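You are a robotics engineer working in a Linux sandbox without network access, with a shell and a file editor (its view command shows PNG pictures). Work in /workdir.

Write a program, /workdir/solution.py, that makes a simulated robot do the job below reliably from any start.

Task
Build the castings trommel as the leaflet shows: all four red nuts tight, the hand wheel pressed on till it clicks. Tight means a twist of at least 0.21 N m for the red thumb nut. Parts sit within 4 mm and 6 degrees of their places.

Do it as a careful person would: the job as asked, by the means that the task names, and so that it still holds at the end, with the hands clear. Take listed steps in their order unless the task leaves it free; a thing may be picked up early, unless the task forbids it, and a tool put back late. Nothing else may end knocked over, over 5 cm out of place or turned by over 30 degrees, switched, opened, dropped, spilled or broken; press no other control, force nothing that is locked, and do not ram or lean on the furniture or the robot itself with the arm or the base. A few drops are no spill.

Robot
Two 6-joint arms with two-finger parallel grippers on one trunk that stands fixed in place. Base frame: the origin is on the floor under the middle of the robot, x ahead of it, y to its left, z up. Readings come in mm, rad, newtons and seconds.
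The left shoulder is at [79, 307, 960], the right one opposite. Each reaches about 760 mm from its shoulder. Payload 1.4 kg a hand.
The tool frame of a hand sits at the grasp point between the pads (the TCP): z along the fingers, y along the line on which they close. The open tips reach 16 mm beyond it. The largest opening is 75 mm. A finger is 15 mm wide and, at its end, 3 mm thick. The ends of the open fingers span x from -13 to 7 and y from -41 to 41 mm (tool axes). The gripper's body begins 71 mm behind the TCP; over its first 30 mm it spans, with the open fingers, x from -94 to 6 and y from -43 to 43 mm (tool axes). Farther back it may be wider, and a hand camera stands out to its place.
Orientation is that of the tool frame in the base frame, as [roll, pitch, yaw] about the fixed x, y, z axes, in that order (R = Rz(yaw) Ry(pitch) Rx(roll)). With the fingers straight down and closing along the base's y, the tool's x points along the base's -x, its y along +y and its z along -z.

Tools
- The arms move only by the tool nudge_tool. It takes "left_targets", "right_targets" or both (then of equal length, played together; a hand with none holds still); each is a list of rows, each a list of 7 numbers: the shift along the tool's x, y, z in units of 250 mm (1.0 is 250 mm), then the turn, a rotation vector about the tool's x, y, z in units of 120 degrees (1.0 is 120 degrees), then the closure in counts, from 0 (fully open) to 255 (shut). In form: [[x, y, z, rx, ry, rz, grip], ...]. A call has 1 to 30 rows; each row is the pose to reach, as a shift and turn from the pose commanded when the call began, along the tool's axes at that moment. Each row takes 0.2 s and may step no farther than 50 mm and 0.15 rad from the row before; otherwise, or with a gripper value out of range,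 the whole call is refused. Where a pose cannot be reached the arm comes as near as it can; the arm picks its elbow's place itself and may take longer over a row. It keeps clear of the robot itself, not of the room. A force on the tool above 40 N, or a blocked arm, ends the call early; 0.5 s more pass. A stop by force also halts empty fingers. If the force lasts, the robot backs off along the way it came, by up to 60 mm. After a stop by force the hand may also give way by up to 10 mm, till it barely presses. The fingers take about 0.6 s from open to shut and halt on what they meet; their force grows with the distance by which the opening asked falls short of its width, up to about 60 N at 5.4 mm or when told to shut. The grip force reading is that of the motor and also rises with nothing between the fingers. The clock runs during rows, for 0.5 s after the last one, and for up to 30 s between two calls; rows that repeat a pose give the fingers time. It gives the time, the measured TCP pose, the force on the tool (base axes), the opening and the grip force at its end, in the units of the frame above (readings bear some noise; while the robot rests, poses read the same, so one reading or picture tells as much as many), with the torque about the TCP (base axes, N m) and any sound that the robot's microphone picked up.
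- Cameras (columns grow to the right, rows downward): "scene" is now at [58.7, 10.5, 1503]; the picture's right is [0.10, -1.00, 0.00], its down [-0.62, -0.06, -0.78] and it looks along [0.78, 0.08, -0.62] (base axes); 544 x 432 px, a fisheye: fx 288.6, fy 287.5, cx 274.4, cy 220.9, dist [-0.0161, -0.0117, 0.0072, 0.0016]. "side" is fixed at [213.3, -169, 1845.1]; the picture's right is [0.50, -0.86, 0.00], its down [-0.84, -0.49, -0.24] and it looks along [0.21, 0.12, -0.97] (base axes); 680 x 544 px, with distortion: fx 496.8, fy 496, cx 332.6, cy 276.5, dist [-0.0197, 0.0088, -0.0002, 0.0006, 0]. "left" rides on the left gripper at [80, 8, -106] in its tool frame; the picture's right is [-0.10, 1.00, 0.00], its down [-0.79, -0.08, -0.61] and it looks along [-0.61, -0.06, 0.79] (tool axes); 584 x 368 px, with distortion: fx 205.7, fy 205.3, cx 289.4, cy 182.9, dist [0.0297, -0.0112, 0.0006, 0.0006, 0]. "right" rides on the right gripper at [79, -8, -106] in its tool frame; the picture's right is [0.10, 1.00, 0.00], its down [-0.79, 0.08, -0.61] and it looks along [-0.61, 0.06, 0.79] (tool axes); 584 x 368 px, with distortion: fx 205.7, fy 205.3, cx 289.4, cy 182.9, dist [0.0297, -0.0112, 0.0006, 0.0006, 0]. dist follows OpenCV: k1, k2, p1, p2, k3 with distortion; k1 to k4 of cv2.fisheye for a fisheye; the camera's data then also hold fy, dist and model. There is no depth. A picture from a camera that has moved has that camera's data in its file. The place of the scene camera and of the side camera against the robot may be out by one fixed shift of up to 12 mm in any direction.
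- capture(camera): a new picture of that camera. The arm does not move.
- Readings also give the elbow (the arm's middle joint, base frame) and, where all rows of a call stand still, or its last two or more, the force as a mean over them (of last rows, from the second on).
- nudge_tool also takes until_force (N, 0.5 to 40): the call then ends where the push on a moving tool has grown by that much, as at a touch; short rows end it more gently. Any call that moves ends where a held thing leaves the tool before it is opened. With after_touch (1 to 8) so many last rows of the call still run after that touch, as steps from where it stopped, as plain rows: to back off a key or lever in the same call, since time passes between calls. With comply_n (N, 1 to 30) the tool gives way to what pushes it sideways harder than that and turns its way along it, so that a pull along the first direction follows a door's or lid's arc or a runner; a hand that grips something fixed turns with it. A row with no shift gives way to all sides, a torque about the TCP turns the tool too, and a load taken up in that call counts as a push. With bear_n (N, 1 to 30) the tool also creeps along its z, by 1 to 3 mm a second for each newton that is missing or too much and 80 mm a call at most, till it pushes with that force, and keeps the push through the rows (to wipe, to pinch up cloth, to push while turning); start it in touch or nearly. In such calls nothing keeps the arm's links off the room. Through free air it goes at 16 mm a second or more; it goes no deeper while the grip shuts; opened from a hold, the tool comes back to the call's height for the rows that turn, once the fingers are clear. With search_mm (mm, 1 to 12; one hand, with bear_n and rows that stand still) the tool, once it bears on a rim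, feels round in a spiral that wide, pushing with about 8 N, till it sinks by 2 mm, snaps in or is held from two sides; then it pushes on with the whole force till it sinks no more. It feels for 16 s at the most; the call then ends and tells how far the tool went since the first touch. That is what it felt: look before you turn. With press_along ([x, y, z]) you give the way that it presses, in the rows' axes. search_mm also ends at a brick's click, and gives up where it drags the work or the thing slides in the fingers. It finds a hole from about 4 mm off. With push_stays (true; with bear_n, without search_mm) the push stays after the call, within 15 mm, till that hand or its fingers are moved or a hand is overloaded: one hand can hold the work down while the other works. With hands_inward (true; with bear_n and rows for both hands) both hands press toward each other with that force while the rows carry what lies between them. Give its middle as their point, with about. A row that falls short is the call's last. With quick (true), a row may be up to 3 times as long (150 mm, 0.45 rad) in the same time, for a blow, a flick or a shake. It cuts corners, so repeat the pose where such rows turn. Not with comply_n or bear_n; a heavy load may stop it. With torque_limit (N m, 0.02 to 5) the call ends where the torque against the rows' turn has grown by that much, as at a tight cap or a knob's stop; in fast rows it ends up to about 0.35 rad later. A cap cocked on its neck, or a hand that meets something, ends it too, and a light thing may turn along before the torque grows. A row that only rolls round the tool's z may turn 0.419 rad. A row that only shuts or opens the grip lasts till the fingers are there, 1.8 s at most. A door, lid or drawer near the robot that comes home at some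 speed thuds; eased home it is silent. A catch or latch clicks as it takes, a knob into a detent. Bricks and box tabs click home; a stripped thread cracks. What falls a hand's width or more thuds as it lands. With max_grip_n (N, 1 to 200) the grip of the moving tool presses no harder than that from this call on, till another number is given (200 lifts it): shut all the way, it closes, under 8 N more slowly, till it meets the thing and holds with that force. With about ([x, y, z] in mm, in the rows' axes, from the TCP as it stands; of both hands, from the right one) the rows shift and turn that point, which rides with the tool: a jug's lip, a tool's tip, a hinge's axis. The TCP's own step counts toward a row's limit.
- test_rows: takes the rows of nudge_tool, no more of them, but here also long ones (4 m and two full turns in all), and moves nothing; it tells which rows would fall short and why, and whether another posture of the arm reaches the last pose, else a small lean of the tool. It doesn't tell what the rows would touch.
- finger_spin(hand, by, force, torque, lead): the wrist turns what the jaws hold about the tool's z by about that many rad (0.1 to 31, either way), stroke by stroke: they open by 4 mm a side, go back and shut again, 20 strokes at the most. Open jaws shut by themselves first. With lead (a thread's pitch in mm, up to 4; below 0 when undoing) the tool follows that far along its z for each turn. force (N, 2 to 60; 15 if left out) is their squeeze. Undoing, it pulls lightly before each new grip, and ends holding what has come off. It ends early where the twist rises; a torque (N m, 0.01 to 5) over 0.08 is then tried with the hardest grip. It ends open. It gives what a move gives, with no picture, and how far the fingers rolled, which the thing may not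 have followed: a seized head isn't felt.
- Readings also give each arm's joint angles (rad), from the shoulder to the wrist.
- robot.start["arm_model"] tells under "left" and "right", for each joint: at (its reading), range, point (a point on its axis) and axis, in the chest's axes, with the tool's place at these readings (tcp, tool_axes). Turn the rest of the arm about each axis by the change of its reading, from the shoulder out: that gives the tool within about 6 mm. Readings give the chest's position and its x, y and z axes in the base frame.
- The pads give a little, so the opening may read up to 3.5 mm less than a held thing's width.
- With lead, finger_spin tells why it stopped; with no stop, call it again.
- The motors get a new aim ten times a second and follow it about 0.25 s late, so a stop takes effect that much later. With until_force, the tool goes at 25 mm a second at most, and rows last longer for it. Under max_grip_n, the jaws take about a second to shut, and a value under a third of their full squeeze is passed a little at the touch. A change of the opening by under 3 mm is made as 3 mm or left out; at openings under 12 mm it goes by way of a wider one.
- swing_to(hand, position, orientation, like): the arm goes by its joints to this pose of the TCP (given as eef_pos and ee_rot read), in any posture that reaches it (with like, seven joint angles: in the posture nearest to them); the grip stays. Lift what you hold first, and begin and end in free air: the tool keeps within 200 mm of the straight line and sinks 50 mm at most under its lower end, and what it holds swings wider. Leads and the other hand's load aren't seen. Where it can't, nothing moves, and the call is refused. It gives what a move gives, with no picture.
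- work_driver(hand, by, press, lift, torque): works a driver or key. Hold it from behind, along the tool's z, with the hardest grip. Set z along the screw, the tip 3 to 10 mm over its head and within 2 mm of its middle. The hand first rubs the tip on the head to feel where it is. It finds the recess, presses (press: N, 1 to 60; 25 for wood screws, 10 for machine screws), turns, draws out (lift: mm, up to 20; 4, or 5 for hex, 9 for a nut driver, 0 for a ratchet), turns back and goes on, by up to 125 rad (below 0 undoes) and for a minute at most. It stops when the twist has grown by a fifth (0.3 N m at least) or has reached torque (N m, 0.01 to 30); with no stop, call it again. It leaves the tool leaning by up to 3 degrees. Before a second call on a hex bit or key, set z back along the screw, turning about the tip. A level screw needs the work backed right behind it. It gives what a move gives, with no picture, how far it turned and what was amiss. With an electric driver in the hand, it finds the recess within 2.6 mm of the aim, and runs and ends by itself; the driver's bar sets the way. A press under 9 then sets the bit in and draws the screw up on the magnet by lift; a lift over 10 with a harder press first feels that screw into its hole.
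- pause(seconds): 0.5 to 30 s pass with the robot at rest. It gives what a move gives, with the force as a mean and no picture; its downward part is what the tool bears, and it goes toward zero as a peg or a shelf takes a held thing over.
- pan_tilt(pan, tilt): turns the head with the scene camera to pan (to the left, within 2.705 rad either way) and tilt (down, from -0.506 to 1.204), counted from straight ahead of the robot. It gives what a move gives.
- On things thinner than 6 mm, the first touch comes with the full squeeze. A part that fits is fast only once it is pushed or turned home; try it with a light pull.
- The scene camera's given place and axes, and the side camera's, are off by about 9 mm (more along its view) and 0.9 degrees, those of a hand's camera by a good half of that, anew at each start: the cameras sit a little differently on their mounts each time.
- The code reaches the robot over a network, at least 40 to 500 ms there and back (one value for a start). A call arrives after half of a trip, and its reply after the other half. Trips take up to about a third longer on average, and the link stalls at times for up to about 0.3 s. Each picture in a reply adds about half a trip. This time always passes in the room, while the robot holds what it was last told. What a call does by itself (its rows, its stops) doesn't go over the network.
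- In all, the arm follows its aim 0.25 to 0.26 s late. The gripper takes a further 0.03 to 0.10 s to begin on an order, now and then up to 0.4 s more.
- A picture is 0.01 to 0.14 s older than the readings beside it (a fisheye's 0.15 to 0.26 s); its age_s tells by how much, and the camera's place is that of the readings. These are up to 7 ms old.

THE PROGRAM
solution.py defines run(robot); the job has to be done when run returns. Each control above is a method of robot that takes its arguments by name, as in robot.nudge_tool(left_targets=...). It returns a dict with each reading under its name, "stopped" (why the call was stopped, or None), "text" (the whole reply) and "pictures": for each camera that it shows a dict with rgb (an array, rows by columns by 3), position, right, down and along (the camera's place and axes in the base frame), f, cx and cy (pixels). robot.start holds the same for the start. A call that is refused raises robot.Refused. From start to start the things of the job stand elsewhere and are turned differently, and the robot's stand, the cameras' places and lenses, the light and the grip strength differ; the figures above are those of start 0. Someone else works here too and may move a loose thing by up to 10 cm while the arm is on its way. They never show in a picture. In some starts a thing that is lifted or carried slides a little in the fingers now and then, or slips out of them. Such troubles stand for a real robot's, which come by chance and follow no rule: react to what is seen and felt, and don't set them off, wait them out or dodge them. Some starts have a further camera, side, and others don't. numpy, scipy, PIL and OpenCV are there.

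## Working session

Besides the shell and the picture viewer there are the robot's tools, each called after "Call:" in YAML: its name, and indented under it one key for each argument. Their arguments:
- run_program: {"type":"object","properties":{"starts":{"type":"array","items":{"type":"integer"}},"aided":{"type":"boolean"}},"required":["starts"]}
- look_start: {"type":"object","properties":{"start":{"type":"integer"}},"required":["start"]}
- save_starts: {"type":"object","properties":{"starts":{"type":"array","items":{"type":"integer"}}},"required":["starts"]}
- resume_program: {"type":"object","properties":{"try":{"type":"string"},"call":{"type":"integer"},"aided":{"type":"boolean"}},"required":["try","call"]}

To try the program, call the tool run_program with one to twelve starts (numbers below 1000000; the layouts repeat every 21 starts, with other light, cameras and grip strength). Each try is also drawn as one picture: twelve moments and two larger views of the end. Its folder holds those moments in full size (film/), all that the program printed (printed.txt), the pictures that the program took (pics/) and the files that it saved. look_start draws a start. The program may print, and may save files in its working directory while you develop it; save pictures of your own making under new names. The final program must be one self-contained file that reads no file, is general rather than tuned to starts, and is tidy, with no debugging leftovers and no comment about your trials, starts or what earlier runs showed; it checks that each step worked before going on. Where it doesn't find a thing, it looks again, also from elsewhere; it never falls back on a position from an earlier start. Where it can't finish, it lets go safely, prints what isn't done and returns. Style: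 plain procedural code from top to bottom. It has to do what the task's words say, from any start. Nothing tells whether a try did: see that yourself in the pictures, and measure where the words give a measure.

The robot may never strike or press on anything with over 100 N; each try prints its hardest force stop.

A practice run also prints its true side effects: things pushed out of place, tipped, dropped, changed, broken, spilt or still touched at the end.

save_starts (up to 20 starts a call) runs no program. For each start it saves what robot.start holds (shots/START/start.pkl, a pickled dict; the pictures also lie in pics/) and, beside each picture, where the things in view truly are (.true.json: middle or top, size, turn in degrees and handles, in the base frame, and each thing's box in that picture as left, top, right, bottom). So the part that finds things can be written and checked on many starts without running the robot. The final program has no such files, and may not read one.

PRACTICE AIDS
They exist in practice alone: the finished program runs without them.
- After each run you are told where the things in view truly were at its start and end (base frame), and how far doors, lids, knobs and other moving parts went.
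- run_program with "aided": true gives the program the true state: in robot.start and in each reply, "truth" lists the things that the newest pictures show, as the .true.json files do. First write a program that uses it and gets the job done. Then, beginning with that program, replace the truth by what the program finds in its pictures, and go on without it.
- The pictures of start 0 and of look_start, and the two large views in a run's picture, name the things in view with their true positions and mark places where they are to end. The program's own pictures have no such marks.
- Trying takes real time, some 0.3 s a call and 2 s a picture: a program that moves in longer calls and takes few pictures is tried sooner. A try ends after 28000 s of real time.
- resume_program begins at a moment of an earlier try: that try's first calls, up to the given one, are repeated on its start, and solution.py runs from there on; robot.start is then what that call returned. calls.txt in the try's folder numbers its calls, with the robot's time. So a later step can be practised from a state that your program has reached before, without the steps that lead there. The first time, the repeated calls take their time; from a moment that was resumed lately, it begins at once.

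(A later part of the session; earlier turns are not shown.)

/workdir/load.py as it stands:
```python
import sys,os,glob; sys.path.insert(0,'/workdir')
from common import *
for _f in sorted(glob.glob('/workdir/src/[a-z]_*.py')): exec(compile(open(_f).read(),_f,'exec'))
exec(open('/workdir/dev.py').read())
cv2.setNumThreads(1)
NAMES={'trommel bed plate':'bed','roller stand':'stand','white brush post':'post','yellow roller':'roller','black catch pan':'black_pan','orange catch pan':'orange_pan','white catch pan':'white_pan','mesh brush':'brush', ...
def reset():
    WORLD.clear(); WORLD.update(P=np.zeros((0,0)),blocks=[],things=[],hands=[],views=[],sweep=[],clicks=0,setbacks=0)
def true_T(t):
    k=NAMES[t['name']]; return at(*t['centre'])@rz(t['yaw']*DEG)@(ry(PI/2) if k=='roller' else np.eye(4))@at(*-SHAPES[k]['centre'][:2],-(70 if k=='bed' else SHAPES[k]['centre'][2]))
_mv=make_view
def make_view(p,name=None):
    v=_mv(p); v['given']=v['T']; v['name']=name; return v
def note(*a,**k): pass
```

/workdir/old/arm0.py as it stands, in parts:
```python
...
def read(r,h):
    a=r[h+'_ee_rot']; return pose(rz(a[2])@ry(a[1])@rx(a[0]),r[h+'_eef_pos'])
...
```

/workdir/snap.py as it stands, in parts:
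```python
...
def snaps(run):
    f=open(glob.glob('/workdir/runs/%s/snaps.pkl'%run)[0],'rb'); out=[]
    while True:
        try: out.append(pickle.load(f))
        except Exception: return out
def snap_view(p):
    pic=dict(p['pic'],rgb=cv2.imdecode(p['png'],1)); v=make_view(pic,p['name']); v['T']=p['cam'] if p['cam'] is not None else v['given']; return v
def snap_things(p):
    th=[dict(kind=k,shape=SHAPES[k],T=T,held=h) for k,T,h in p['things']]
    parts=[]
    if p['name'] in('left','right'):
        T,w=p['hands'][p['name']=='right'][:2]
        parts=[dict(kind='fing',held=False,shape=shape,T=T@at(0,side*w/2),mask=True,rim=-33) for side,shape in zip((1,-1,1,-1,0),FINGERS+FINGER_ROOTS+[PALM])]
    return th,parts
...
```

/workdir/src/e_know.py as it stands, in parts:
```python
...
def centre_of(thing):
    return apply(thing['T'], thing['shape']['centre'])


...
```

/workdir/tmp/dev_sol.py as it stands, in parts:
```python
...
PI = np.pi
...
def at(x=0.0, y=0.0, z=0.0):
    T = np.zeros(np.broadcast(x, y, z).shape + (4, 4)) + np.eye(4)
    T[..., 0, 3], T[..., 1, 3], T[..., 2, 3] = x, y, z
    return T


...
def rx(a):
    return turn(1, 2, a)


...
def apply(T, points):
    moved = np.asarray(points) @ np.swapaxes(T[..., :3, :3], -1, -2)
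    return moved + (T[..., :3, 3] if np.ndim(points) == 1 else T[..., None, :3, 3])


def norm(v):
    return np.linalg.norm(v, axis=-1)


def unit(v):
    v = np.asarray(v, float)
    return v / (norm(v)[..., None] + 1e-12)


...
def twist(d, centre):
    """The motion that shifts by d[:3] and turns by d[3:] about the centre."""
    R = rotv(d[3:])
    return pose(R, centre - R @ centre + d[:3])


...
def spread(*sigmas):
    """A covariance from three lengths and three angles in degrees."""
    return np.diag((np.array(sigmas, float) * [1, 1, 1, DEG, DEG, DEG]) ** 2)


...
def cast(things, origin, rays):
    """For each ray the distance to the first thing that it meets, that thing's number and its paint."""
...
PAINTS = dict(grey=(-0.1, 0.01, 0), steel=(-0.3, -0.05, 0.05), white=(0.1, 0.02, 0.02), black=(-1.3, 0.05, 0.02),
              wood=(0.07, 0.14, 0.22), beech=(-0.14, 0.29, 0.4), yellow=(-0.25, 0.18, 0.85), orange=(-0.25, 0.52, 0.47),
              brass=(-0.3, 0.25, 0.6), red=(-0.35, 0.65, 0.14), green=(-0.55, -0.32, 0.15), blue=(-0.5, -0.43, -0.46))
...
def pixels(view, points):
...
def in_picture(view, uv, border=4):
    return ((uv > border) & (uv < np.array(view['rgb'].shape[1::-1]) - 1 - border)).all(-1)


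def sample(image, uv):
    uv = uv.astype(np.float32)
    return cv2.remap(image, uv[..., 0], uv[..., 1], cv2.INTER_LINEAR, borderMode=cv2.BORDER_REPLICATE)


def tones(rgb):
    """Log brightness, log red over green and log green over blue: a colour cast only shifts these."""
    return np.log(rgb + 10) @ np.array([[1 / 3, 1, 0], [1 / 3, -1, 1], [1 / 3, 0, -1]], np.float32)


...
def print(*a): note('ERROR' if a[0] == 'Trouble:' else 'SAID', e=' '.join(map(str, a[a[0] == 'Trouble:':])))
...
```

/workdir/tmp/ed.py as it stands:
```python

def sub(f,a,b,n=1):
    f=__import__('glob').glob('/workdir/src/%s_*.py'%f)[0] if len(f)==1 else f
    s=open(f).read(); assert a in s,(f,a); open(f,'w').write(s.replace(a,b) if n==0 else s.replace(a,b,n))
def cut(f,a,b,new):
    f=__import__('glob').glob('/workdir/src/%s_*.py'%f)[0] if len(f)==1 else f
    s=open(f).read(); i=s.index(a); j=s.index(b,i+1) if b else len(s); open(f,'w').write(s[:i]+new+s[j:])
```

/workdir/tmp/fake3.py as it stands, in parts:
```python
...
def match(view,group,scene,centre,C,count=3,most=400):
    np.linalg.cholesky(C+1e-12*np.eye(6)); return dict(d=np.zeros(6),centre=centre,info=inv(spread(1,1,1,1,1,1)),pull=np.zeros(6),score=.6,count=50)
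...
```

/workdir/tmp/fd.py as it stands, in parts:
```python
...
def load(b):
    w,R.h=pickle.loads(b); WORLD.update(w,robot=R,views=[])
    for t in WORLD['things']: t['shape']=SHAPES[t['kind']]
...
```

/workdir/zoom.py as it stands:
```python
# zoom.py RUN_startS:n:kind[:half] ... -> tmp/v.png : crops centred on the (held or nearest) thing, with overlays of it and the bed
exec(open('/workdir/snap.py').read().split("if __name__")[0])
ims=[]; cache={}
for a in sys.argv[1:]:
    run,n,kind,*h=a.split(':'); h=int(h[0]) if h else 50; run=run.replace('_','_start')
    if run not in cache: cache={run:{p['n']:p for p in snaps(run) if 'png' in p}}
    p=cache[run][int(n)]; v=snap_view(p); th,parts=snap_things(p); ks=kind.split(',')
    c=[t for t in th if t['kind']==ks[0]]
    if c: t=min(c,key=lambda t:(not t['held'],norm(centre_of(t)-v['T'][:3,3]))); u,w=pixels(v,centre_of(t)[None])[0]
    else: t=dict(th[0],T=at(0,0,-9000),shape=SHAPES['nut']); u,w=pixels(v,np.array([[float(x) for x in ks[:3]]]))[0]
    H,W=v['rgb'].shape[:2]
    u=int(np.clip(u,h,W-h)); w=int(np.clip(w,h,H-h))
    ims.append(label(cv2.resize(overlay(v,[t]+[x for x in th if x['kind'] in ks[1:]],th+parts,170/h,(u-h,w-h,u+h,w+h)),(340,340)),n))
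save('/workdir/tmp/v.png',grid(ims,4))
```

```bash
cd /workdir && python3 -c "
exec(open('/workdir/tmp/ed.py').read())
sub('i','(0.33, 0.31, 0.28, 0.2)','(0.4, 0.33, 0.28, 0.2)')"; grep -n "nut" src/b_parts.py src/h_plan.py; awk '$1>=625 && $1<=700' runs/020_start1170/log.txt | cut -c1-170; grep found runs/020_start1170/log.txt | head -3 | cut -c1-200; export OMP_NUM_THREADS=1; python3 zoom.py 020_1170:632:nut:30 020_1170:634:nut:30 020_1170:640:nut:50 020_1170:652:nut:40 020_1170:654:nut:40 020_1170:659:nut:40 020_1170:665:nut:40
```

```text
src/b_parts.py:79:    nut=make_shape([('brass', rod(9, 0, 6.2)), ('red', prism(lobed(15, 6), 6.2, 14.6)),
src/b_parts.py:98:ROUND, PANS = ('nut', 'roller', 'post', 'drum', 'wheel'), ('black_pan', 'orange_pan', 'white_pan')
src/b_parts.py:100:OTHER_RESTS = dict(stand=[ry(PI / 2)], roller=[rx(PI / 2), rx(25 * DEG)], nut=[ry(PI / 2), ry(50 * DEG), rx(PI)],
src/b_parts.py:105:LEANING = dict(nut=ry(30 * DEG), stand=ry(15 * DEG), brush=rx(-15 * DEG), black_pan=ry(20 * DEG), orange_pan=ry(20 * DEG), white_pan=ry(20 * DEG))
src/b_parts.py:106:PERIODS = dict(stand=PI, roller=PI, nut=PI / 3, black_pan=PI, orange_pan=PI, white_pan=PI)
src/h_plan.py:35:    nut=NUT_GRASPS + pinches(at(0, 0, 11) @ spins(24)[:4] @ DOWN, 29, 9.5, np.r_[-120:-59:30, 45:136:15], flips=[0], cost=3, most=7)
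src/h_plan.py:54:ALIKE = dict(stand=spins(2), nut=spins(6), roller=np.r_[spins(36), spins(36) @ rx(PI)], drum=spins(36), wheel=spins(24),
 626  1694   .pic c=right f=right:0.55(1.2) bed:0.51(1.0)
 628  1698   .pic c=right f=right:0.66(1.0) bed:0.49(1.2)
 630  1704   .pic c=right f=right:0.85(1.6)
 632  1707 plan nut hand=right cost=5.20 k=19 spot=False
 632  1707   .pic c=right f=right:0.64(0.5) bed:0.41(3.3)
 634  1716   .pic c=right f=right:0.69(1.1) bed:0.55(1.5) nut:0.52(4.8)
 635  1720 hang by=[-1.4  0.9  3.4] turn=1.55
 636  1723 at grasp miss=[ 0.5 -1.  -0.7]
 637  1725 shut width=27.40 due=29
 638  1727 lifted short=-2.58
 638  1727 route short=0 top=939.84
 640  1732 watch s=[34.1 23.8 25.3 27.6] moved=[ 1.8 -0.2  3.   0.2  0.1 -0.1] slid=False
 640  1732   .pic c=right f=bed:0.42(1.2) nut:0.35(3.4)
 641  1736 hang by=[ 0.7 -1.1 -1.1] turn=1.15
 642  1736 watch s=[38.9 29.  24.9 26.5] moved=[ 0.3  0.1  0.2  0.2  0.9 -0.7] slid=False
 642  1736   .pic c=right f=bed:0.43(0.2)
 644  1741 look on s=[48.  55.3]
 644  1741 hover off=[ 1.1 -1.9  5.1] attempt=0
 644  1741   .pic c=left f=bed:0.72(1.3) nut:0.49(3.7)
 645  1746 peck off=[ 0.6 -1.7 -4.6]
 647  1752 down off=[ 0.9  0.4 -4.4]
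 650  1757 misfit nut found=True shift=[  1.5   2.9 -10.8] turn=0.80
 650  1757 route short=-0.04 top=956.45
 650  1757   .pic c=right f=bed:0.00(0.0) nut:0.56(8.0)
 652  1764 misfit nut found=True shift=[  2.2   0.2 -11.6] turn=0.19
 652  1764   .pic c=right f=bed:0.48(1.4) nut:0.53(2.9)
 654  1769 misfit nut found=True shift=[  1.2   0.5 -11.3] turn=0.23
 654  1769 ERROR e=the nut does not sit in its place
 654  1769   .pic c=right f=bed:0.28(1.2) nut:0.60(1.1)
 656  1773   .pic c=scene f=bed:0.52(1.6) left_:0.52(0.9) right:0.67(4.6)
 657  1773 tall kind=drum hidden=False score=0.71
 657  1773 tall kind=hopper hidden=False score=0.51
 657  1773 plan nut hand=right cost=0.68 k=7 spot=False
 657  1773   .pic c=scene f=
 659  1780   .pic c=right f=bed:0.69(1.3) nut:0.57(1.0)
 660  1783 hang by=[0.2 0.3 2.4] turn=1.14
 661  1786 at grasp miss=[ 0.4 -1.2  1.2]
 662  1788 shut width=28.80 due=27.60
 663  1790 lifted short=-1.26
 663  1790 route short=0 top=948.02
 665  1794 watch s=[49.5 40.8 42.4 43.1] moved=[-0.4 -0.  -1.7 -0.4 -4.8 -0.1] slid=False
 665  1794   .pic c=right f=bed:0.76(0.8) nut:0.52(1.9)
 666  1797 hang by=[ 0.4 -0.4 -1.6] turn=1.30
 667  1797 watch s=[48.2 42.  42.3 43.3] moved=[ 0.6 -0.  -1.1  0.1 -1.  -0.2] slid=False
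 667  1797   .pic c=right f=bed:0.70(0.7)
 669  1804 look on s=[50.1 55.3]
 669  1804 hover off=[-0.5  0.7  2.1] attempt=0
 669  1804   .pic c=left f=bed:0.58(0.7) nut:0.54(2.7)
 670  1809 peck off=[ 0.8 -0.9 -4.8]
 672  1816 down off=[ 0.7 -0.5  4.1]
 673  1819 hang by=[-0.1  0.8 -0.3] turn=1.40
 674  1819 watch s=[45.6 40.2 43.1 43.6] moved=[-0.   0.1  0.3 -0.8 -0.7  0.2] slid=False
 674  1819   .pic c=right f=bed:0.72(0.3)
 676  1825 look on s=[33.7 35. ]
 676  1825 hover off=[-0.4 -0.5  5.2] attempt=1
 676  1825   .pic c=left f=bed:0.52(0.5) nut:0.35(1.1)
 677  1829 peck off=[ 1.  -0.6 -9.8]
 679  1835 down off=[ 2.4  0.5 -3.9]
 682  1840 misfit nut found=True shift=[ 0.7 -2.5 -8.7] turn=0.69
 682  1840   .pic c=right f=bed:0.78(0.3) nut:0.67(6.8)
 684  1845 misfit nut found=True shift=[  1.7   0.1 -11.1] turn=0.41
 684  1845   .pic c=right f=bed:0.51(1.6) nut:0.58(4.0)
 686  1852 misfit nut found=True shift=[  0.8  -0.9 -11.4] turn=0.11
 686  1852 ERROR e=the nut does not sit in its place
 686  1852   .pic c=right f=bed:0.24(1.4) nut:0.55(1.8)
 692  1863   .pic c=scene f=bed:0.52(1.2) left_:0.52(0.7) right:0.66(4.3)
 693  1863 tall kind=drum hidden=False score=0.71
 693  1863 tall kind=hopper hidden=False score=0.52
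 693  1863 plan nut hand=right cost=1.10 k=7 spot=False
 693  1863   .pic c=scene f=
 695  1869   .pic c=right f=bed:0.67(0.6) nut:0.59(1.0)
 696  1872 hang by=[ 1.2 -0.4  2.4] turn=1.19
 697  1875 at grasp miss=[1.2 0.5 0.5]
 698  1877 shut width=27.20 due=27.60
 699  1879 lifted short=-0.85
 699  1879 route short=0 top=923.43
  23    53 found r=tab lea34 bed28 lef21 rig20 dru39 ora44 bla40 whe41 bru30 rol rol rol rol nut47 nut40 nut36 nut21 pos pos whi20 hop31 sta26 sta28 marks=[ 308.3   -4.8    0.2  512.5  -61.2 -169.   5
 115   291 found r=tab lea34 bed25 lef21 rig21 dru42 ora46 bla43 whe42 bru32 rol rol rol rol nut43 nut40 nut31 nut22 pos pos whi20 hop26 sta25 sta19 marks=[ 309.5   -6.6    0.3  420.2  -13.7  -91.1  5
 131   340 misfit stand found=True shift=[-0.9  0.2  1. ] turn=0.30
```

View /workdir/tmp/v.png

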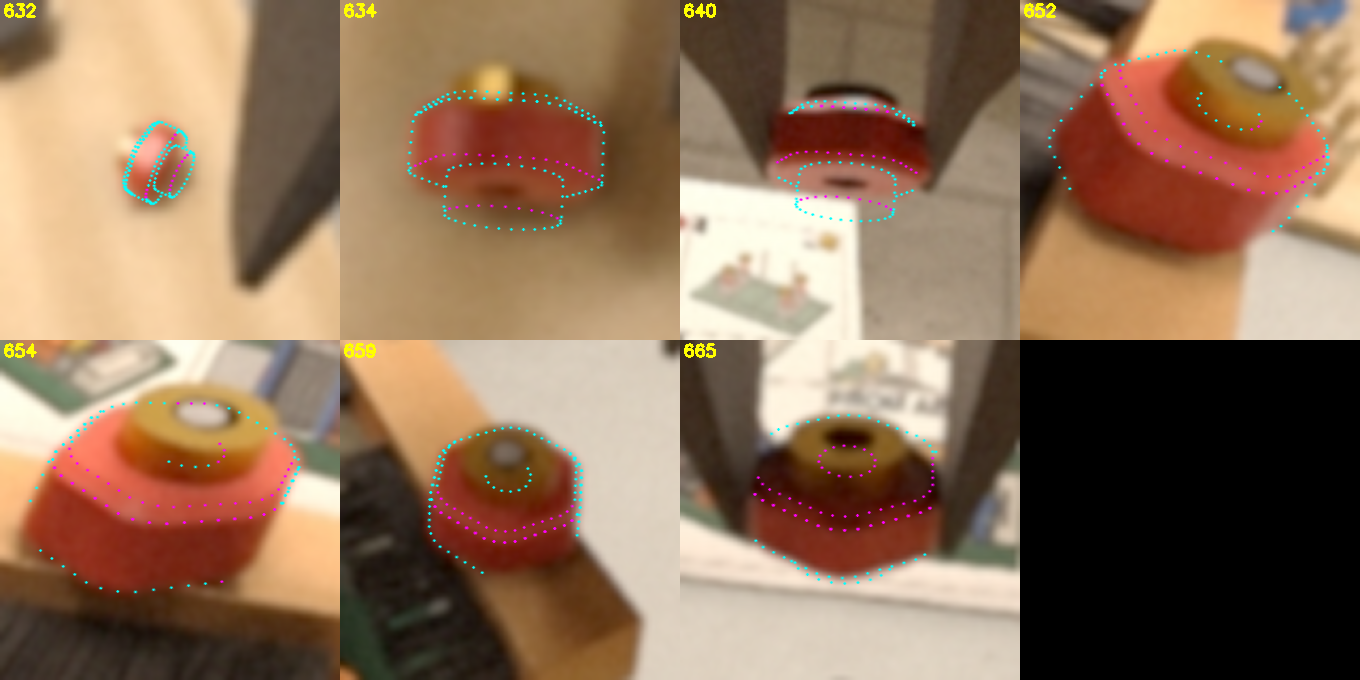

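```bash
cd /workdir && sed -n 79,81p src/b_parts.py; grep -n "PAINTS" -A6 src/a_geom.py src/b_parts.py | head -20; sed -n 1,30p snap.py | cut -c1-220; cat > tmp/nf.py <<'E'
# collects crops of sighted nuts
exec(open('/workdir/snap.py').read().split("if __name__")[0])
out=[]
for run in sys.argv[2:]:
    run=os.path.basename(run)
    for p in snaps(run):
        if 'png' in p and any(f[0]=='nut' and f[1]>0.3 for f in p['fits']): out.append(dict(p,run=run,truth=None))
pickle.dump(out,open(sys.argv[1],'wb')); print(len(out))
E
export OMP_NUM_THREADS=1; python3 tmp/nf.py tmp/nuts_a.pkl runs/018_* runs/020_* & python3 tmp/nf.py tmp/nuts_b.pkl runs/01[567]_*; wait; df -h . | tail -1
```

```text
    nut=make_shape([('brass', rod(9, 0, 6.2)), ('red', prism(lobed(15, 6), 6.2, 14.6)),
                    ('red', prism(lobed(15, 6), 14.6, 16, top=lobed(13.8, 6)), rod(4.3, 14, 16.05))], 2),
    post=make_shape([('white', rod(9, 0, 94), rod(4.45, -0.05, 94.05))]),
src/a_geom.py:160:    shape = dict(planes=np.concatenate([s[0] for s in solids]), paint=np.array([PAINTS[p[0]] for p in pieces]),
src/a_geom.py-161-                 first=np.cumsum([0] + [len(s[0]) for s in solids[:-1]]))
src/a_geom.py-162-    edges = np.concatenate([s[1] for s in solids])
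src/a_geom.py-163-    sharp = (edges[:, 2] * edges[:, 3]).sum(1) < 0.68
src/a_geom.py-164-    keep = sharp | np.concatenate([np.full(len(s[1]), k % 2 == 0) for k, s in enumerate(solids)])
src/a_geom.py-165-    edges, sharp = edges[keep], sharp[keep]
src/a_geom.py-166-    counts = np.ceil(norm(edges[:, 1] - edges[:, 0]) / step - 0.03).astype(int).clip(1)
--
src/b_parts.py:5:PAINTS = dict(grey=(-0.1, 0.01, 0), steel=(-0.3, -0.05, 0.05), white=(0.1, 0.02, 0.02), black=(-1.3, 0.05, 0.02),
src/b_parts.py-6-              wood=(0.07, 0.14, 0.22), beech=(-0.14, 0.29, 0.4), yellow=(-0.25, 0.18, 0.85), orange=(-0.25, 0.52, 0.47),
src/b_parts.py-7-              brass=(-0.3, 0.25, 0.6), red=(-0.35, 0.65, 0.14), green=(-0.55, -0.32, 0.15), blue=(-0.5, -0.43, -0.46))
src/b_parts.py-8-TABLE, BOARD = 740.0, 9.0
src/b_parts.py-9-STUDS, RODS, SOCKET = [(-85, 0), (85, 0)], [(-45, 76.2), (45, 76.2)], (-128.8, 0)
src/b_parts.py-10-CRADLES = [(x, y) for x in (114, 52) for y in (12.4, 78.4)]
src/b_parts.py-11-POST_PEGS = [(-119, -1.5), (-69, -1.5)]
# usage: python3 snap.py RUN n1 n2 ... [--k kind,kind] [--s scale] [--full] [--raw]
exec(open('/workdir/load.py').read())
def snaps(run):
    f=open(glob.glob('/workdir/runs/%s/snaps.pkl'%run)[0],'rb'); out=[]
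    while True:
        try: out.append(pickle.load(f))
        except Exception: return out
def snap_view(p):
    pic=dict(p['pic'],rgb=cv2.imdecode(p['png'],1)); v=make_view(pic,p['name']); v['T']=p['cam'] if p['cam'] is not None else v['given']; return v
def snap_things(p):
    th=[dict(kind=k,shape=SHAPES[k],T=T,held=h) for k,T,h in p['things']]
    parts=[]
    if p['name'] in('left','right'):
        T,w=p['hands'][p['name']=='right'][:2]
        parts=[dict(kind='fing',held=False,shape=shape,T=T@at(0,side*w/2),mask=True,rim=-33) for side,shape in zip((1,-1,1,-1,0),FINGERS+FINGER_ROOTS+[PALM])]
    return th,parts
if __name__=='__main__':
    import argparse
    a=argparse.ArgumentParser(); a.add_argument('run'); a.add_argument('n',type=int,nargs='+'); a.add_argument('--k',default=''); a.add_argument('--s',type=float,default=2); a.add_argument('--crop',default='142,40,442,30
    a=a.parse_args(); S={p['n']:p for p in snaps(a.run) if 'png' in p}; ims=[]
    for n in a.n:
        p=S[n]; v=snap_view(p); th,parts=snap_things(p)
        g=[t for t in th+parts[:2] if (t['kind'] in a.k.split(',') if a.k else t['kind'] not in('table','leaflet'))]
        crop=(0,0,*v['rgb'].shape[1::-1]) if a.full else tuple(map(int,a.crop.split(',')))
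        if a.raw or not g: g=[dict(th[0],T=at(0,0,-9000),shape=SHAPES['nut'])]
        ims.append(label(overlay(v,g,th+parts,a.s,crop),n))
    save(a.o,grid(ims,a.cols))
500
685
/dev/vda        252G   17G   65G  21% /
```

```bash
cd /workdir && cat > tmp/nf2.py <<'E'
exec(open('/workdir/snap.py').read().split("if __name__")[0])
FLIP=at(z=22)@rx(PI)
def feats(view,nut,scene):
    rest=[t for t in scene if t is not nut]; eye=view['T'][:3,3]
    points=centre_of(nut)+np.random.default_rng(0).uniform(-20,20,(2500,3))
    uv=pixels(view,points); tone=tones(sample(view['rgb'],uv[None])[0])
    seen=tone[:,1]-tone[:,2]>0.12
    out=[]; dues=[]
    for T in (nut['T'],nut['T']@FLIP):
        t=dict(nut,T=T); f=match(view,[t],rest+[t],centre_of(t),spread(1.5,1.5,1.5,3,3,3),1,200)
        t['T']=twist(f['d'],f['centre'])@T
        _,owner,paint=cast(rest+[t],eye,unit(points-eye))
        due=(norm(paint-PAINTS['red'])<0.01); dues.append(due)
        ok=in_picture(view,uv)
        out+=[f['score'],(due&seen&ok).sum()/(((due|seen)&ok).sum()+1)]
    d=(dues[0]!=dues[1])&ok
    return out+[((dues[1]==seen)&d).sum()/(d.sum()+1),d.sum()/(dues[0].sum()+1)]
R=[]
for p in pickle.load(open(sys.argv[1],'rb')):
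    v=snap_view(p); th,parts=snap_things(p)
    c=[t for t in th if t['kind']=='nut' and in_picture(v,pixels(v,centre_of(t)[None]))[0] and apply(inv(v['T']),centre_of(t))[2]>0]
    if not c: continue
    H=p['hands'][p['name']=='right'][0]
    nut=min(c,key=lambda t:(not t['held'],norm(centre_of(t)-H[:3,3])))
    R.append((p['run'],p['n'],nut['held'],norm(centre_of(nut)-v['T'][:3,3]),nut['T'][2,2],*feats(v,nut,th+parts)))
pickle.dump(R,open(sys.argv[1]+'.r','wb'))
E
export OMP_NUM_THREADS=1 OPENBLAS_NUM_THREADS=1; python3 tmp/nf2.py tmp/nuts_a.pkl & python3 tmp/nf2.py tmp/nuts_b.pkl; wait; cat > tmp/nf3.py <<'E'
import pickle,numpy as np
R=pickle.load(open('tmp/nuts_a.pkl.r','rb'))+pickle.load(open('tmp/nuts_b.pkl.r','rb'))
bad=lambda r:r[0]=='020_start1170' and r[1]>=632
key=lambda r:(r[7]*r[8])/(r[5]*r[6]+1e-6)
show=lambda r:print(r[0],r[1],'H' if r[2] else '-','d%.0f up%.1f  s %.2f %.2f  iou %.2f %.2f  vote %.2f (%.2f) ratio %.2f'%(r[3],r[4],r[5],r[7],r[6],r[8],r[9],r[10],key(r)))
for r in [r for r in R if bad(r)][:16]: show(r)
print(len(R))
for r in sorted([r for r in R if not bad(r)],key=key)[::-1][:28]: show(r)
E
python3 tmp/nf3.py
```

```text
020_start1170 634 - d184 up-0.0  s 0.50 0.54  iou 0.70 0.91  vote 0.82 (0.40) ratio 1.39
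020_start1170 640 H d132 up1.0  s 0.35 0.53  iou 0.65 0.82  vote 0.84 (0.37) ratio 1.91
020_start1170 644 H d228 up1.0  s 0.25 0.31  iou 0.13 0.16  vote 0.86 (0.31) ratio 1.51
020_start1170 650 - d151 up1.0  s 0.55 0.59  iou 0.59 0.56  vote 0.22 (0.12) ratio 1.01
020_start1170 652 - d155 up1.0  s 0.54 0.55  iou 0.72 0.71  vote 0.55 (0.28) ratio 1.01
020_start1170 654 - d160 up1.0  s 0.59 0.65  iou 0.72 0.72  vote 0.59 (0.29) ratio 1.11
020_start1170 659 - d177 up1.0  s 0.56 0.62  iou 0.63 0.71  vote 0.70 (0.39) ratio 1.22
020_start1170 665 H d135 up1.0  s 0.53 0.63  iou 0.68 0.75  vote 0.67 (0.39) ratio 1.32
020_start1170 669 H d238 up1.0  s 0.40 0.46  iou 0.19 0.25  vote 0.93 (0.31) ratio 1.52
020_start1170 676 H d231 up1.0  s 0.28 0.37  iou 0.45 0.47  vote 0.63 (0.23) ratio 1.41
020_start1170 682 - d176 up1.0  s 0.66 0.72  iou 0.69 0.75  vote 0.68 (0.33) ratio 1.20
020_start1170 684 - d150 up1.0  s 0.56 0.63  iou 0.74 0.76  vote 0.61 (0.30) ratio 1.15
020_start1170 686 - d174 up1.0  s 0.54 0.57  iou 0.71 0.70  vote 0.56 (0.25) ratio 1.04
020_start1170 695 - d178 up1.0  s 0.58 0.70  iou 0.66 0.73  vote 0.70 (0.36) ratio 1.33
020_start1170 701 H d134 up1.0  s 0.49 0.63  iou 0.67 0.77  vote 0.70 (0.42) ratio 1.47
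020_start1170 705 H d199 up1.0  s 0.41 0.44  iou 0.34 0.40  vote 0.80 (0.34) ratio 1.25
1185
018_start1153 572 H d161 up1.0  s 0.21 0.26  iou 0.08 0.14  vote 0.98 (0.42) ratio 2.05
018_start1136 130 H d263 up1.0  s 0.18 0.24  iou 0.15 0.21  vote 0.86 (0.45) ratio 1.85
020_start1169 226 H d279 up1.0  s 0.25 0.30  iou 0.07 0.10  vote 0.95 (0.35) ratio 1.76
018_start1134 206 H d277 up1.0  s 0.31 0.37  iou 0.16 0.22  vote 0.93 (0.33) ratio 1.69
018_start1150 124 H d254 up1.0  s 0.32 0.37  iou 0.23 0.33  vote 0.97 (0.32) ratio 1.63
018_start1145 203 H d295 up1.0  s 0.30 0.33  iou 0.15 0.23  vote 0.99 (0.32) ratio 1.59
016_start1099 250 H d240 up1.0  s 0.26 0.28  iou 0.17 0.24  vote 0.97 (0.31) ratio 1.57
020_start1156 514 H d198 up1.0  s 0.32 0.36  iou 0.16 0.22  vote 0.92 (0.33) ratio 1.55
016_start1102 186 H d184 up1.0  s 0.32 0.34  iou 0.19 0.27  vote 0.93 (0.38) ratio 1.52
017_start1125 428 H d183 up1.0  s 0.30 0.32  iou 0.21 0.31  vote 0.95 (0.35) ratio 1.51
016_start1111 557 H d190 up1.0  s 0.33 0.36  iou 0.13 0.18  vote 0.96 (0.30) ratio 1.48
016_start1096 120 H d210 up1.0  s 0.30 0.29  iou 0.14 0.21  vote 0.97 (0.36) ratio 1.46
020_start1156 146 H d260 up1.0  s 0.27 0.27  iou 0.29 0.42  vote 0.90 (0.42) ratio 1.46
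018_start1144 259 H d283 up1.0  s 0.34 0.34  iou 0.13 0.18  vote 0.95 (0.36) ratio 1.45
020_start1175 546 H d180 up1.0  s 0.43 0.43  iou 0.19 0.27  vote 0.96 (0.32) ratio 1.45
016_start1112 122 H d239 up1.0  s 0.40 0.39  iou 0.23 0.34  vote 0.94 (0.36) ratio 1.43
018_start1153 129 H d300 up1.0  s 0.30 0.31  iou 0.17 0.23  vote 0.96 (0.35) ratio 1.42
016_start1112 576 H d189 up1.0  s 0.38 0.37  iou 0.21 0.30  vote 0.94 (0.36) ratio 1.41
017_start1128 253 H d280 up1.0  s 0.33 0.32  iou 0.18 0.26  vote 0.95 (0.38) ratio 1.41
018_start1150 214 H d256 up1.0  s 0.26 0.26  iou 0.12 0.17  vote 0.94 (0.33) ratio 1.39
020_start1172 129 H d263 up1.0  s 0.36 0.34  iou 0.18 0.26  vote 0.90 (0.37) ratio 1.37
017_start1127 227 H d278 up1.0  s 0.40 0.38  iou 0.17 0.25  vote 0.93 (0.35) ratio 1.35
020_start1171 507 H d179 up1.0  s 0.43 0.44  iou 0.26 0.34  vote 0.85 (0.35) ratio 1.34
018_start1152 177 H d250 up1.0  s 0.39 0.37  iou 0.18 0.25  vote 0.89 (0.36) ratio 1.34
016_start1103 473 H d229 up1.0  s 0.43 0.43  iou 0.17 0.23  vote 0.95 (0.28) ratio 1.34
015_start1076 712 - d168 up1.0  s 0.39 0.47  iou 0.67 0.74  vote 0.65 (0.43) ratio 1.33
018_start1138 513 H d196 up1.0  s 0.41 0.43  iou 0.32 0.41  vote 0.89 (0.32) ratio 1.32
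017_start1114 506 H d214 up1.0  s 0.36 0.33  iou 0.27 0.38  vote 0.93 (0.34) ratio 1.31
```

```bash
cd /workdir && sed -i 's/^bad=/R=[r for r in R if not r[2] or r[3]<146]\nbad=/' tmp/nf3.py && sed -i 's/\[:16\]/[:0]/; s/\[:28\]/[:22]/' tmp/nf3.py && python3 tmp/nf3.py; grep -E "ERROR|==" runs/015_start1076/log.txt | tail -22 | cut -c1-120
```

```text
937
015_start1076 712 - d168 up1.0  s 0.39 0.47  iou 0.67 0.74  vote 0.65 (0.43) ratio 1.33
015_start1076 697 - d170 up1.0  s 0.49 0.60  iou 0.70 0.70  vote 0.57 (0.34) ratio 1.24
015_start1076 718 H d140 up1.0  s 0.36 0.45  iou 0.79 0.78  vote 0.53 (0.33) ratio 1.23
017_start1128 606 - d189 up0.0  s 0.53 0.56  iou 0.83 0.81  vote 0.40 (0.12) ratio 1.03
017_start1149 597 - d186 up-0.0  s 0.52 0.57  iou 0.83 0.79  vote 0.20 (0.09) ratio 1.03
018_start1144 249 - d183 up1.0  s 0.64 0.56  iou 0.71 0.71  vote 0.58 (0.22) ratio 0.88
017_start1128 612 H d140 up1.0  s 0.64 0.58  iou 0.74 0.71  vote 0.40 (0.24) ratio 0.88
017_start1149 603 H d139 up1.0  s 0.68 0.60  iou 0.79 0.76  vote 0.41 (0.23) ratio 0.84
018_start1138 227 - d186 up1.0  s 0.70 0.65  iou 0.48 0.44  vote 0.28 (0.15) ratio 0.84
015_start1073 198 H d142 up1.0  s 0.70 0.52  iou 0.68 0.75  vote 0.69 (0.30) ratio 0.84
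015_start1088 722 H d145 up1.0  s 0.71 0.51  iou 0.69 0.79  vote 0.74 (0.28) ratio 0.83
016_start1112 118 H d142 up1.0  s 0.67 0.47  iou 0.64 0.76  vote 0.77 (0.32) ratio 0.82
016_start1105 577 H d139 up1.0  s 0.52 0.42  iou 0.85 0.84  vote 0.47 (0.09) ratio 0.81
020_start1158 519 H d139 up1.0  s 0.44 0.34  iou 0.83 0.84  vote 0.53 (0.24) ratio 0.80
017_start1130 577 H d144 up1.0  s 0.64 0.38  iou 0.65 0.88  vote 0.90 (0.33) ratio 0.80
017_start1125 493 H d141 up1.0  s 0.76 0.51  iou 0.66 0.77  vote 0.74 (0.34) ratio 0.79
015_start1076 616 - d201 up1.0  s 0.42 0.32  iou 0.39 0.40  vote 0.65 (0.51) ratio 0.78
018_start1136 210 H d138 up1.0  s 0.66 0.48  iou 0.70 0.73  vote 0.60 (0.32) ratio 0.75
017_start1122 643 H d137 up1.0  s 0.67 0.47  iou 0.67 0.72  vote 0.65 (0.33) ratio 0.75
017_start1115 496 H d140 up1.0  s 0.50 0.38  iou 0.83 0.81  vote 0.28 (0.05) ratio 0.74
017_start1122 581 H d139 up1.0  s 0.66 0.48  iou 0.82 0.82  vote 0.42 (0.06) ratio 0.73
017_start1125 151 H d140 up1.0  s 0.73 0.51  iou 0.68 0.71  vote 0.63 (0.32) ratio 0.72
 422   958 == black_pan True real=1573 cpu=66
 446  1019 == orange_pan True real=1694 cpu=71
 464  1061 == white_pan True real=1774 cpu=73
 484  1108 == post True real=1864 cpu=75
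 495  1129 ERROR e=the post slipped out of the fingers
 521  1183 == post True real=1994 cpu=78
 550  1245 == brush True real=2087 cpu=81
 587  1343 ERROR e=the nut does not sit in its place
 621  1414 ERROR e=the nut does not sit in its place
 650  1467 ERROR e=the nut was not found
 676  1523 ERROR e=the nut was not found
 676  1523 == nut False real=2511 cpu=121
 678  1536 == clear_hands True real=2521 cpu=121
 687  1552 ERROR e=the nut slipped out of the fingers
 702  1577 ERROR e=the fingers did not lift the nut
 738  1659 ERROR e=the nut does not sit in its place
 801  1822 == nut True real=3083 cpu=130
 811  1843 ERROR e=the drum slipped out of the fingers
 835  1888 == drum True real=3186 cpu=135
 863  1956 == hopper True real=3339 cpu=138
 902  2029 == wheel True real=3531 cpu=141
 904  2037 == clear_hands True real=3536 cpu=141
```

```bash
cd /workdir && export OMP_NUM_THREADS=1; python3 zoom.py 015_1076:697:nut:35 015_1076:712:nut:35 015_1076:718:nut:45 017_1128:606:nut:30 017_1128:612:nut:45 017_1149:597:nut:30 017_1149:603:nut:45 018_1144:249:nut:35
```

```text
(no output)
```

View /workdir/tmp/v.png

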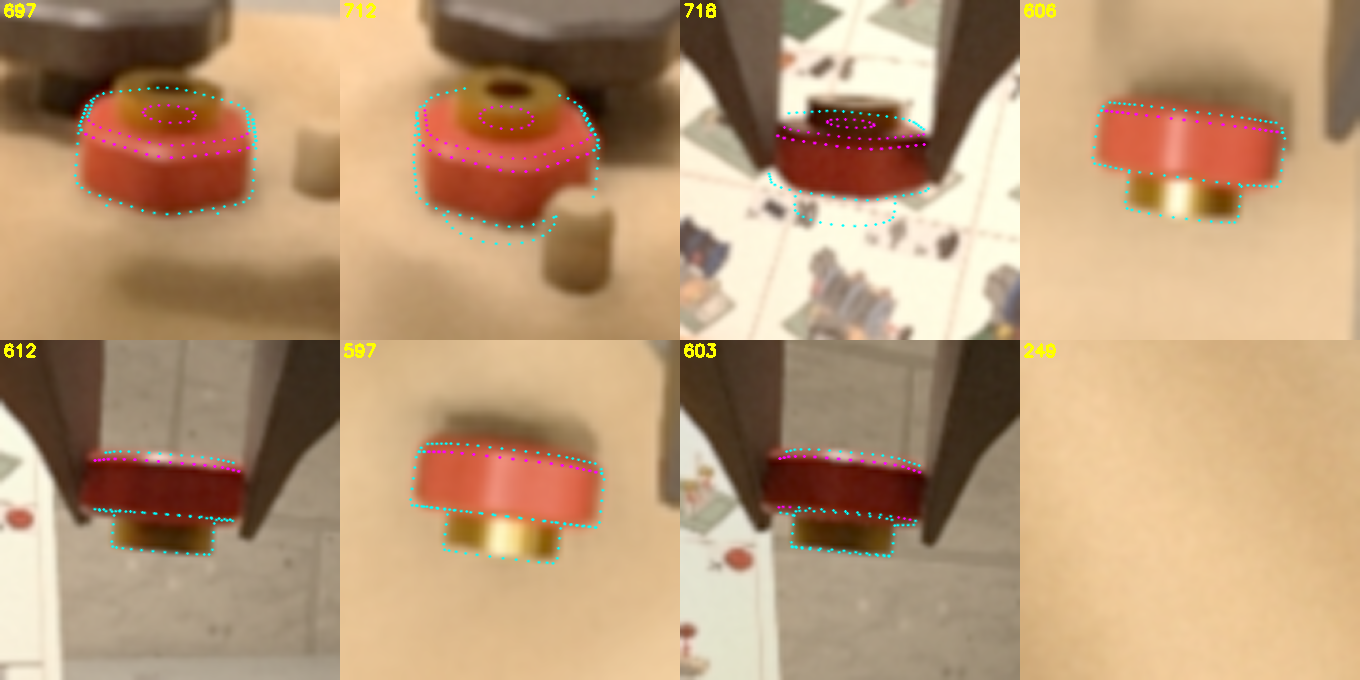

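```bash
cd /workdir && python3 - <<'E'
s=open('tmp/nf2.py').read()
s=s.replace("seen=tone[:,1]-tone[:,2]>0.12","tint=tone[:,1]-tone[:,2]; seen=np.c_[tint>0.12,tint<-0.4,tint<-0.4]")
s=s.replace("due=(norm(paint-PAINTS['red'])<0.01)","due=(norm(paint[:,None]-[PAINTS['red'],PAINTS['brass'],PAINTS['brass']])<0.01)")
s=s.replace("ok=in_picture(view,uv)","ok=in_picture(view,uv)[:,None]")
s=s.replace("    R.append(","    if nut['held'] and norm(centre_of(nut)-v['T'][:3,3])>146: continue\n    R.append(")
open('tmp/nf2.py','w').write(s)
E
export OMP_NUM_THREADS=1 OPENBLAS_NUM_THREADS=1; python3 tmp/nf2.py tmp/nuts_a.pkl & python3 tmp/nf2.py tmp/nuts_b.pkl; wait; sed -i 's/\[:0\]/[:13]/; s/\[:22\]/[:14]/' tmp/nf3.py; python3 tmp/nf3.py
```

```text
020_start1170 634 - d184 up-0.0  s 0.50 0.54  iou 0.37 0.81  vote 0.84 (0.91) ratio 2.34
020_start1170 640 H d132 up1.0  s 0.35 0.53  iou 0.38 0.70  vote 0.81 (0.82) ratio 2.78
020_start1170 650 - d151 up1.0  s 0.55 0.59  iou 0.54 0.43  vote 0.20 (0.96) ratio 0.87
020_start1170 652 - d155 up1.0  s 0.54 0.55  iou 0.53 0.60  vote 0.50 (1.18) ratio 1.17
020_start1170 654 - d160 up1.0  s 0.59 0.65  iou 0.52 0.57  vote 0.48 (1.08) ratio 1.20
020_start1170 659 - d177 up1.0  s 0.56 0.62  iou 0.52 0.48  vote 0.39 (1.34) ratio 1.01
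020_start1170 665 H d135 up1.0  s 0.53 0.63  iou 0.53 0.58  vote 0.49 (1.06) ratio 1.28
020_start1170 682 - d176 up1.0  s 0.66 0.72  iou 0.53 0.57  vote 0.47 (1.16) ratio 1.17
020_start1170 684 - d150 up1.0  s 0.56 0.63  iou 0.54 0.62  vote 0.51 (1.11) ratio 1.29
020_start1170 686 - d174 up1.0  s 0.54 0.57  iou 0.57 0.54  vote 0.39 (1.04) ratio 0.99
020_start1170 695 - d178 up1.0  s 0.58 0.70  iou 0.53 0.51  vote 0.42 (1.25) ratio 1.18
020_start1170 701 H d134 up1.0  s 0.49 0.63  iou 0.58 0.48  vote 0.38 (1.18) ratio 1.06
020_start1170 712 - d175 up1.0  s 0.57 0.64  iou 0.51 0.52  vote 0.45 (1.29) ratio 1.16
937
015_start1076 712 - d168 up1.0  s 0.39 0.47  iou 0.45 0.62  vote 0.59 (1.21) ratio 1.66
015_start1076 697 - d170 up1.0  s 0.49 0.60  iou 0.49 0.58  vote 0.54 (1.09) ratio 1.48
015_start1076 616 - d201 up1.0  s 0.42 0.32  iou 0.22 0.34  vote 0.56 (1.35) ratio 1.21
015_start1076 718 H d140 up1.0  s 0.36 0.45  iou 0.57 0.46  vote 0.42 (0.95) ratio 1.01
018_start1138 227 - d186 up1.0  s 0.70 0.65  iou 0.48 0.40  vote 0.12 (0.33) ratio 0.76
017_start1128 612 H d140 up1.0  s 0.64 0.58  iou 0.53 0.41  vote 0.40 (1.03) ratio 0.71
017_start1128 606 - d189 up0.0  s 0.53 0.56  iou 0.64 0.41  vote 0.31 (0.97) ratio 0.68
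017_start1149 603 H d139 up1.0  s 0.68 0.60  iou 0.58 0.44  vote 0.41 (0.96) ratio 0.67
017_start1115 496 H d140 up1.0  s 0.50 0.38  iou 0.51 0.45  vote 0.44 (0.87) ratio 0.66
015_start1076 117 H d144 up1.0  s 0.64 0.53  iou 0.35 0.27  vote 0.32 (1.14) ratio 0.63
017_start1149 597 - d186 up-0.0  s 0.52 0.57  iou 0.69 0.40  vote 0.26 (0.92) ratio 0.63
018_start1144 249 - d183 up1.0  s 0.64 0.56  iou 0.71 0.50  vote 0.21 (0.60) ratio 0.62
020_start1158 519 H d139 up1.0  s 0.44 0.34  iou 0.64 0.50  vote 0.38 (0.92) ratio 0.61
017_start1122 581 H d139 up1.0  s 0.66 0.48  iou 0.54 0.43  vote 0.39 (0.88) ratio 0.58
```

```bash
cd /workdir && python3 - <<'E'
s=open('tmp/nf2.py').read()
s=s.replace("np.c_[tint>0.12,tint<-0.4,tint<-0.4]","np.c_[tint>0.12,tint<-0.3]")
s=s.replace(",PAINTS['brass'],PAINTS['brass']]",",PAINTS['brass']]")
open('tmp/nf2.py','w').write(s)
E
export OMP_NUM_THREADS=1 OPENBLAS_NUM_THREADS=1; python3 tmp/nf2.py tmp/nuts_a.pkl & python3 tmp/nf2.py tmp/nuts_b.pkl; wait; python3 tmp/nf3.py; sed -n 25,60p src/h_plan.py
```

```text
020_start1170 634 - d184 up-0.0  s 0.50 0.54  iou 0.47 0.87  vote 0.88 (0.73) ratio 1.98
020_start1170 640 H d132 up1.0  s 0.35 0.53  iou 0.48 0.76  vote 0.82 (0.67) ratio 2.38
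020_start1170 650 - d151 up1.0  s 0.55 0.59  iou 0.56 0.49  vote 0.24 (0.54) ratio 0.95
020_start1170 652 - d155 up1.0  s 0.54 0.55  iou 0.57 0.63  vote 0.54 (0.73) ratio 1.12
020_start1170 654 - d160 up1.0  s 0.59 0.65  iou 0.59 0.63  vote 0.53 (0.68) ratio 1.18
020_start1170 659 - d177 up1.0  s 0.56 0.62  iou 0.55 0.58  vote 0.52 (0.86) ratio 1.16
020_start1170 665 H d135 up1.0  s 0.53 0.63  iou 0.58 0.66  vote 0.58 (0.73) ratio 1.35
020_start1170 682 - d176 up1.0  s 0.66 0.72  iou 0.58 0.66  vote 0.57 (0.75) ratio 1.25
020_start1170 684 - d150 up1.0  s 0.56 0.63  iou 0.61 0.69  vote 0.58 (0.70) ratio 1.28
020_start1170 686 - d174 up1.0  s 0.54 0.57  iou 0.61 0.61  vote 0.46 (0.64) ratio 1.05
020_start1170 695 - d178 up1.0  s 0.58 0.70  iou 0.57 0.61  vote 0.53 (0.81) ratio 1.30
020_start1170 701 H d134 up1.0  s 0.49 0.63  iou 0.59 0.62  vote 0.53 (0.80) ratio 1.34
020_start1170 712 - d175 up1.0  s 0.57 0.64  iou 0.55 0.63  vote 0.56 (0.84) ratio 1.29
937
015_start1076 712 - d168 up1.0  s 0.39 0.47  iou 0.50 0.67  vote 0.65 (0.84) ratio 1.59
015_start1076 697 - d170 up1.0  s 0.49 0.60  iou 0.55 0.66  vote 0.61 (0.74) ratio 1.49
015_start1076 718 H d140 up1.0  s 0.36 0.45  iou 0.66 0.58  vote 0.45 (0.69) ratio 1.10
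015_start1076 616 - d201 up1.0  s 0.42 0.32  iou 0.25 0.32  vote 0.60 (0.94) ratio 1.01
018_start1138 227 - d186 up1.0  s 0.70 0.65  iou 0.48 0.42  vote 0.17 (0.24) ratio 0.80
017_start1128 606 - d189 up0.0  s 0.53 0.56  iou 0.74 0.53  vote 0.27 (0.66) ratio 0.76
018_start1144 249 - d183 up1.0  s 0.64 0.56  iou 0.71 0.59  vote 0.31 (0.41) ratio 0.73
017_start1128 612 H d140 up1.0  s 0.64 0.58  iou 0.64 0.50  vote 0.35 (0.75) ratio 0.72
017_start1149 597 - d186 up-0.0  s 0.52 0.57  iou 0.79 0.51  vote 0.18 (0.62) ratio 0.71
017_start1115 496 H d140 up1.0  s 0.50 0.38  iou 0.60 0.56  vote 0.44 (0.57) ratio 0.70
017_start1149 603 H d139 up1.0  s 0.68 0.60  iou 0.69 0.54  vote 0.36 (0.70) ratio 0.70
020_start1158 519 H d139 up1.0  s 0.44 0.34  iou 0.74 0.61  vote 0.36 (0.66) ratio 0.65
016_start1105 577 H d139 up1.0  s 0.52 0.42  iou 0.74 0.58  vote 0.31 (0.59) ratio 0.63
017_start1122 581 H d139 up1.0  s 0.66 0.48  iou 0.65 0.54  vote 0.34 (0.58) ratio 0.60
            + pinches([at(x * half, 54.1, 27) @ DOWN for x in (-0.4, 0, 0.4)], 1.8, 7, (-50, -40, 35), cost=3)
            + pinches([at(half, 0, 16) @ ry(-PI / 2) @ rz(PI / 2)], 32, 12, (0, 20, 40), cost=3))


NUT_GRASPS = pinches([at(0, 0, 11.5) @ ACROSS], 27.6, 7, np.arange(-10, 56, 5), flips=[0], gap=6)
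RING_GRASPS = pinches([at(51, 0, 90) @ ry(-PI / 2) @ rz(PI / 2)], 10, 3.5, np.arange(-20, 21, 10), gap=9)
GRASPS = dict(
    stand=pinches([at(0, 0, 10) @ ACROSS], 30, 4, flips=[0])
    + pinches([at(0, 42, 34) @ ACROSS], 30, 13, cost=3)
    + pinches([at(x, 42, 42) @ DOWN for x in (-8, 8)], 22, 14, np.arange(-40, 71, 10), cost=3.5, most=12),
    nut=NUT_GRASPS + pinches(at(0, 0, 11) @ spins(24)[:4] @ DOWN, 29, 9.5, np.r_[-120:-59:30, 45:136:15], flips=[0], cost=3, most=7)
    + pinches([at(0, 0, 8) @ ry(PI / 2) @ rz(PI / 2)], 16, 5, (-30, 0), cost=4)
    + pinches([at(0, 0, 9.5)], 29, 4.5, (-35, -25, 0, 45), flips=[0], cost=4),
    roller=pinches([at(-15) @ ry(PI / 2) @ rz(PI / 2)], 18, 6.3, flips=[0], gap=6)
    + pinches([DOWN], 36, 16, np.arange(-30, 76, 15), flips=[0], cost=4, most=8),
    post=pinches([at(0, 0, 82) @ DOWN], 18, 20, np.arange(-20, 91, 10), flips=[0], most=12, aside=3)
    + pinches([at(0, 0, z) @ ry(PI / 2) for z in (60, 80)], 18, 6.5, np.arange(-45, 31, 15), cost=2),
    black_pan=pan_grasps(30), orange_pan=pan_grasps(30), white_pan=pan_grasps(20.5),
    brush=pinches([at(x, 9, 13) @ DOWN for x in (-3, 0, 3)], 22, 6.5)
    + pinches([at(x, y, 8) @ ACROSS for x in (-42.3, 42.3) for y in (-10, -13)], 63.4, 5.5, cost=1.5)
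    + pinches([at(0, 4, 8) @ rx(-PI / 2)], 16, 8, np.arange(-20, 61, 20), cost=4),
    drum=RING_GRASPS + pinches([at(0, 0, 188) @ DOWN], 24, 6, flips=[0], gap=9),
    hopper=pinches([at(-8, 0, 112) @ DOWN], 56, 30, np.arange(-90, 91, 15), most=12, gap=9)
    + pinches([at(0, 0, 91) @ rz(a) @ at(24) @ DOWN for a in (PI / 2, -PI / 2)], 60, 30, np.arange(-135, 136, 15), most=12, cost=1.5)
    + pinches([at(-4, 0, z) @ rz(a) @ DOWN for a in (0, PI / 2) for z in (20, 45)], 18, 30, np.arange(-150, 151, 15), most=8, cost=2)
    + pinches(at(-4, 0, 12) @ spins(4) @ DOWN, 18, 30, np.arange(115, 136, 4), flips=[0], most=5, cost=4),
    wheel=pinches([at(0, 0, 20) @ DOWN], 54.4, 12, np.arange(-30, 56, 5), flips=[0], gap=8, most=12))


ALIKE = dict(stand=spins(2), nut=spins(6), roller=np.r_[spins(36), spins(36) @ rx(PI)], drum=spins(36), wheel=spins(24),
             post=np.r_[spins(24), spins(24) @ at(z=94) @ rx(PI)],
             black_pan=spins(2), orange_pan=spins(2), white_pan=spins(2), brush=spins(1), hopper=spins(1))


def way_back(tools, length=45.0):
    """The way by which open fingers leave a grasp: up and back, square to the line on which they close."""
```

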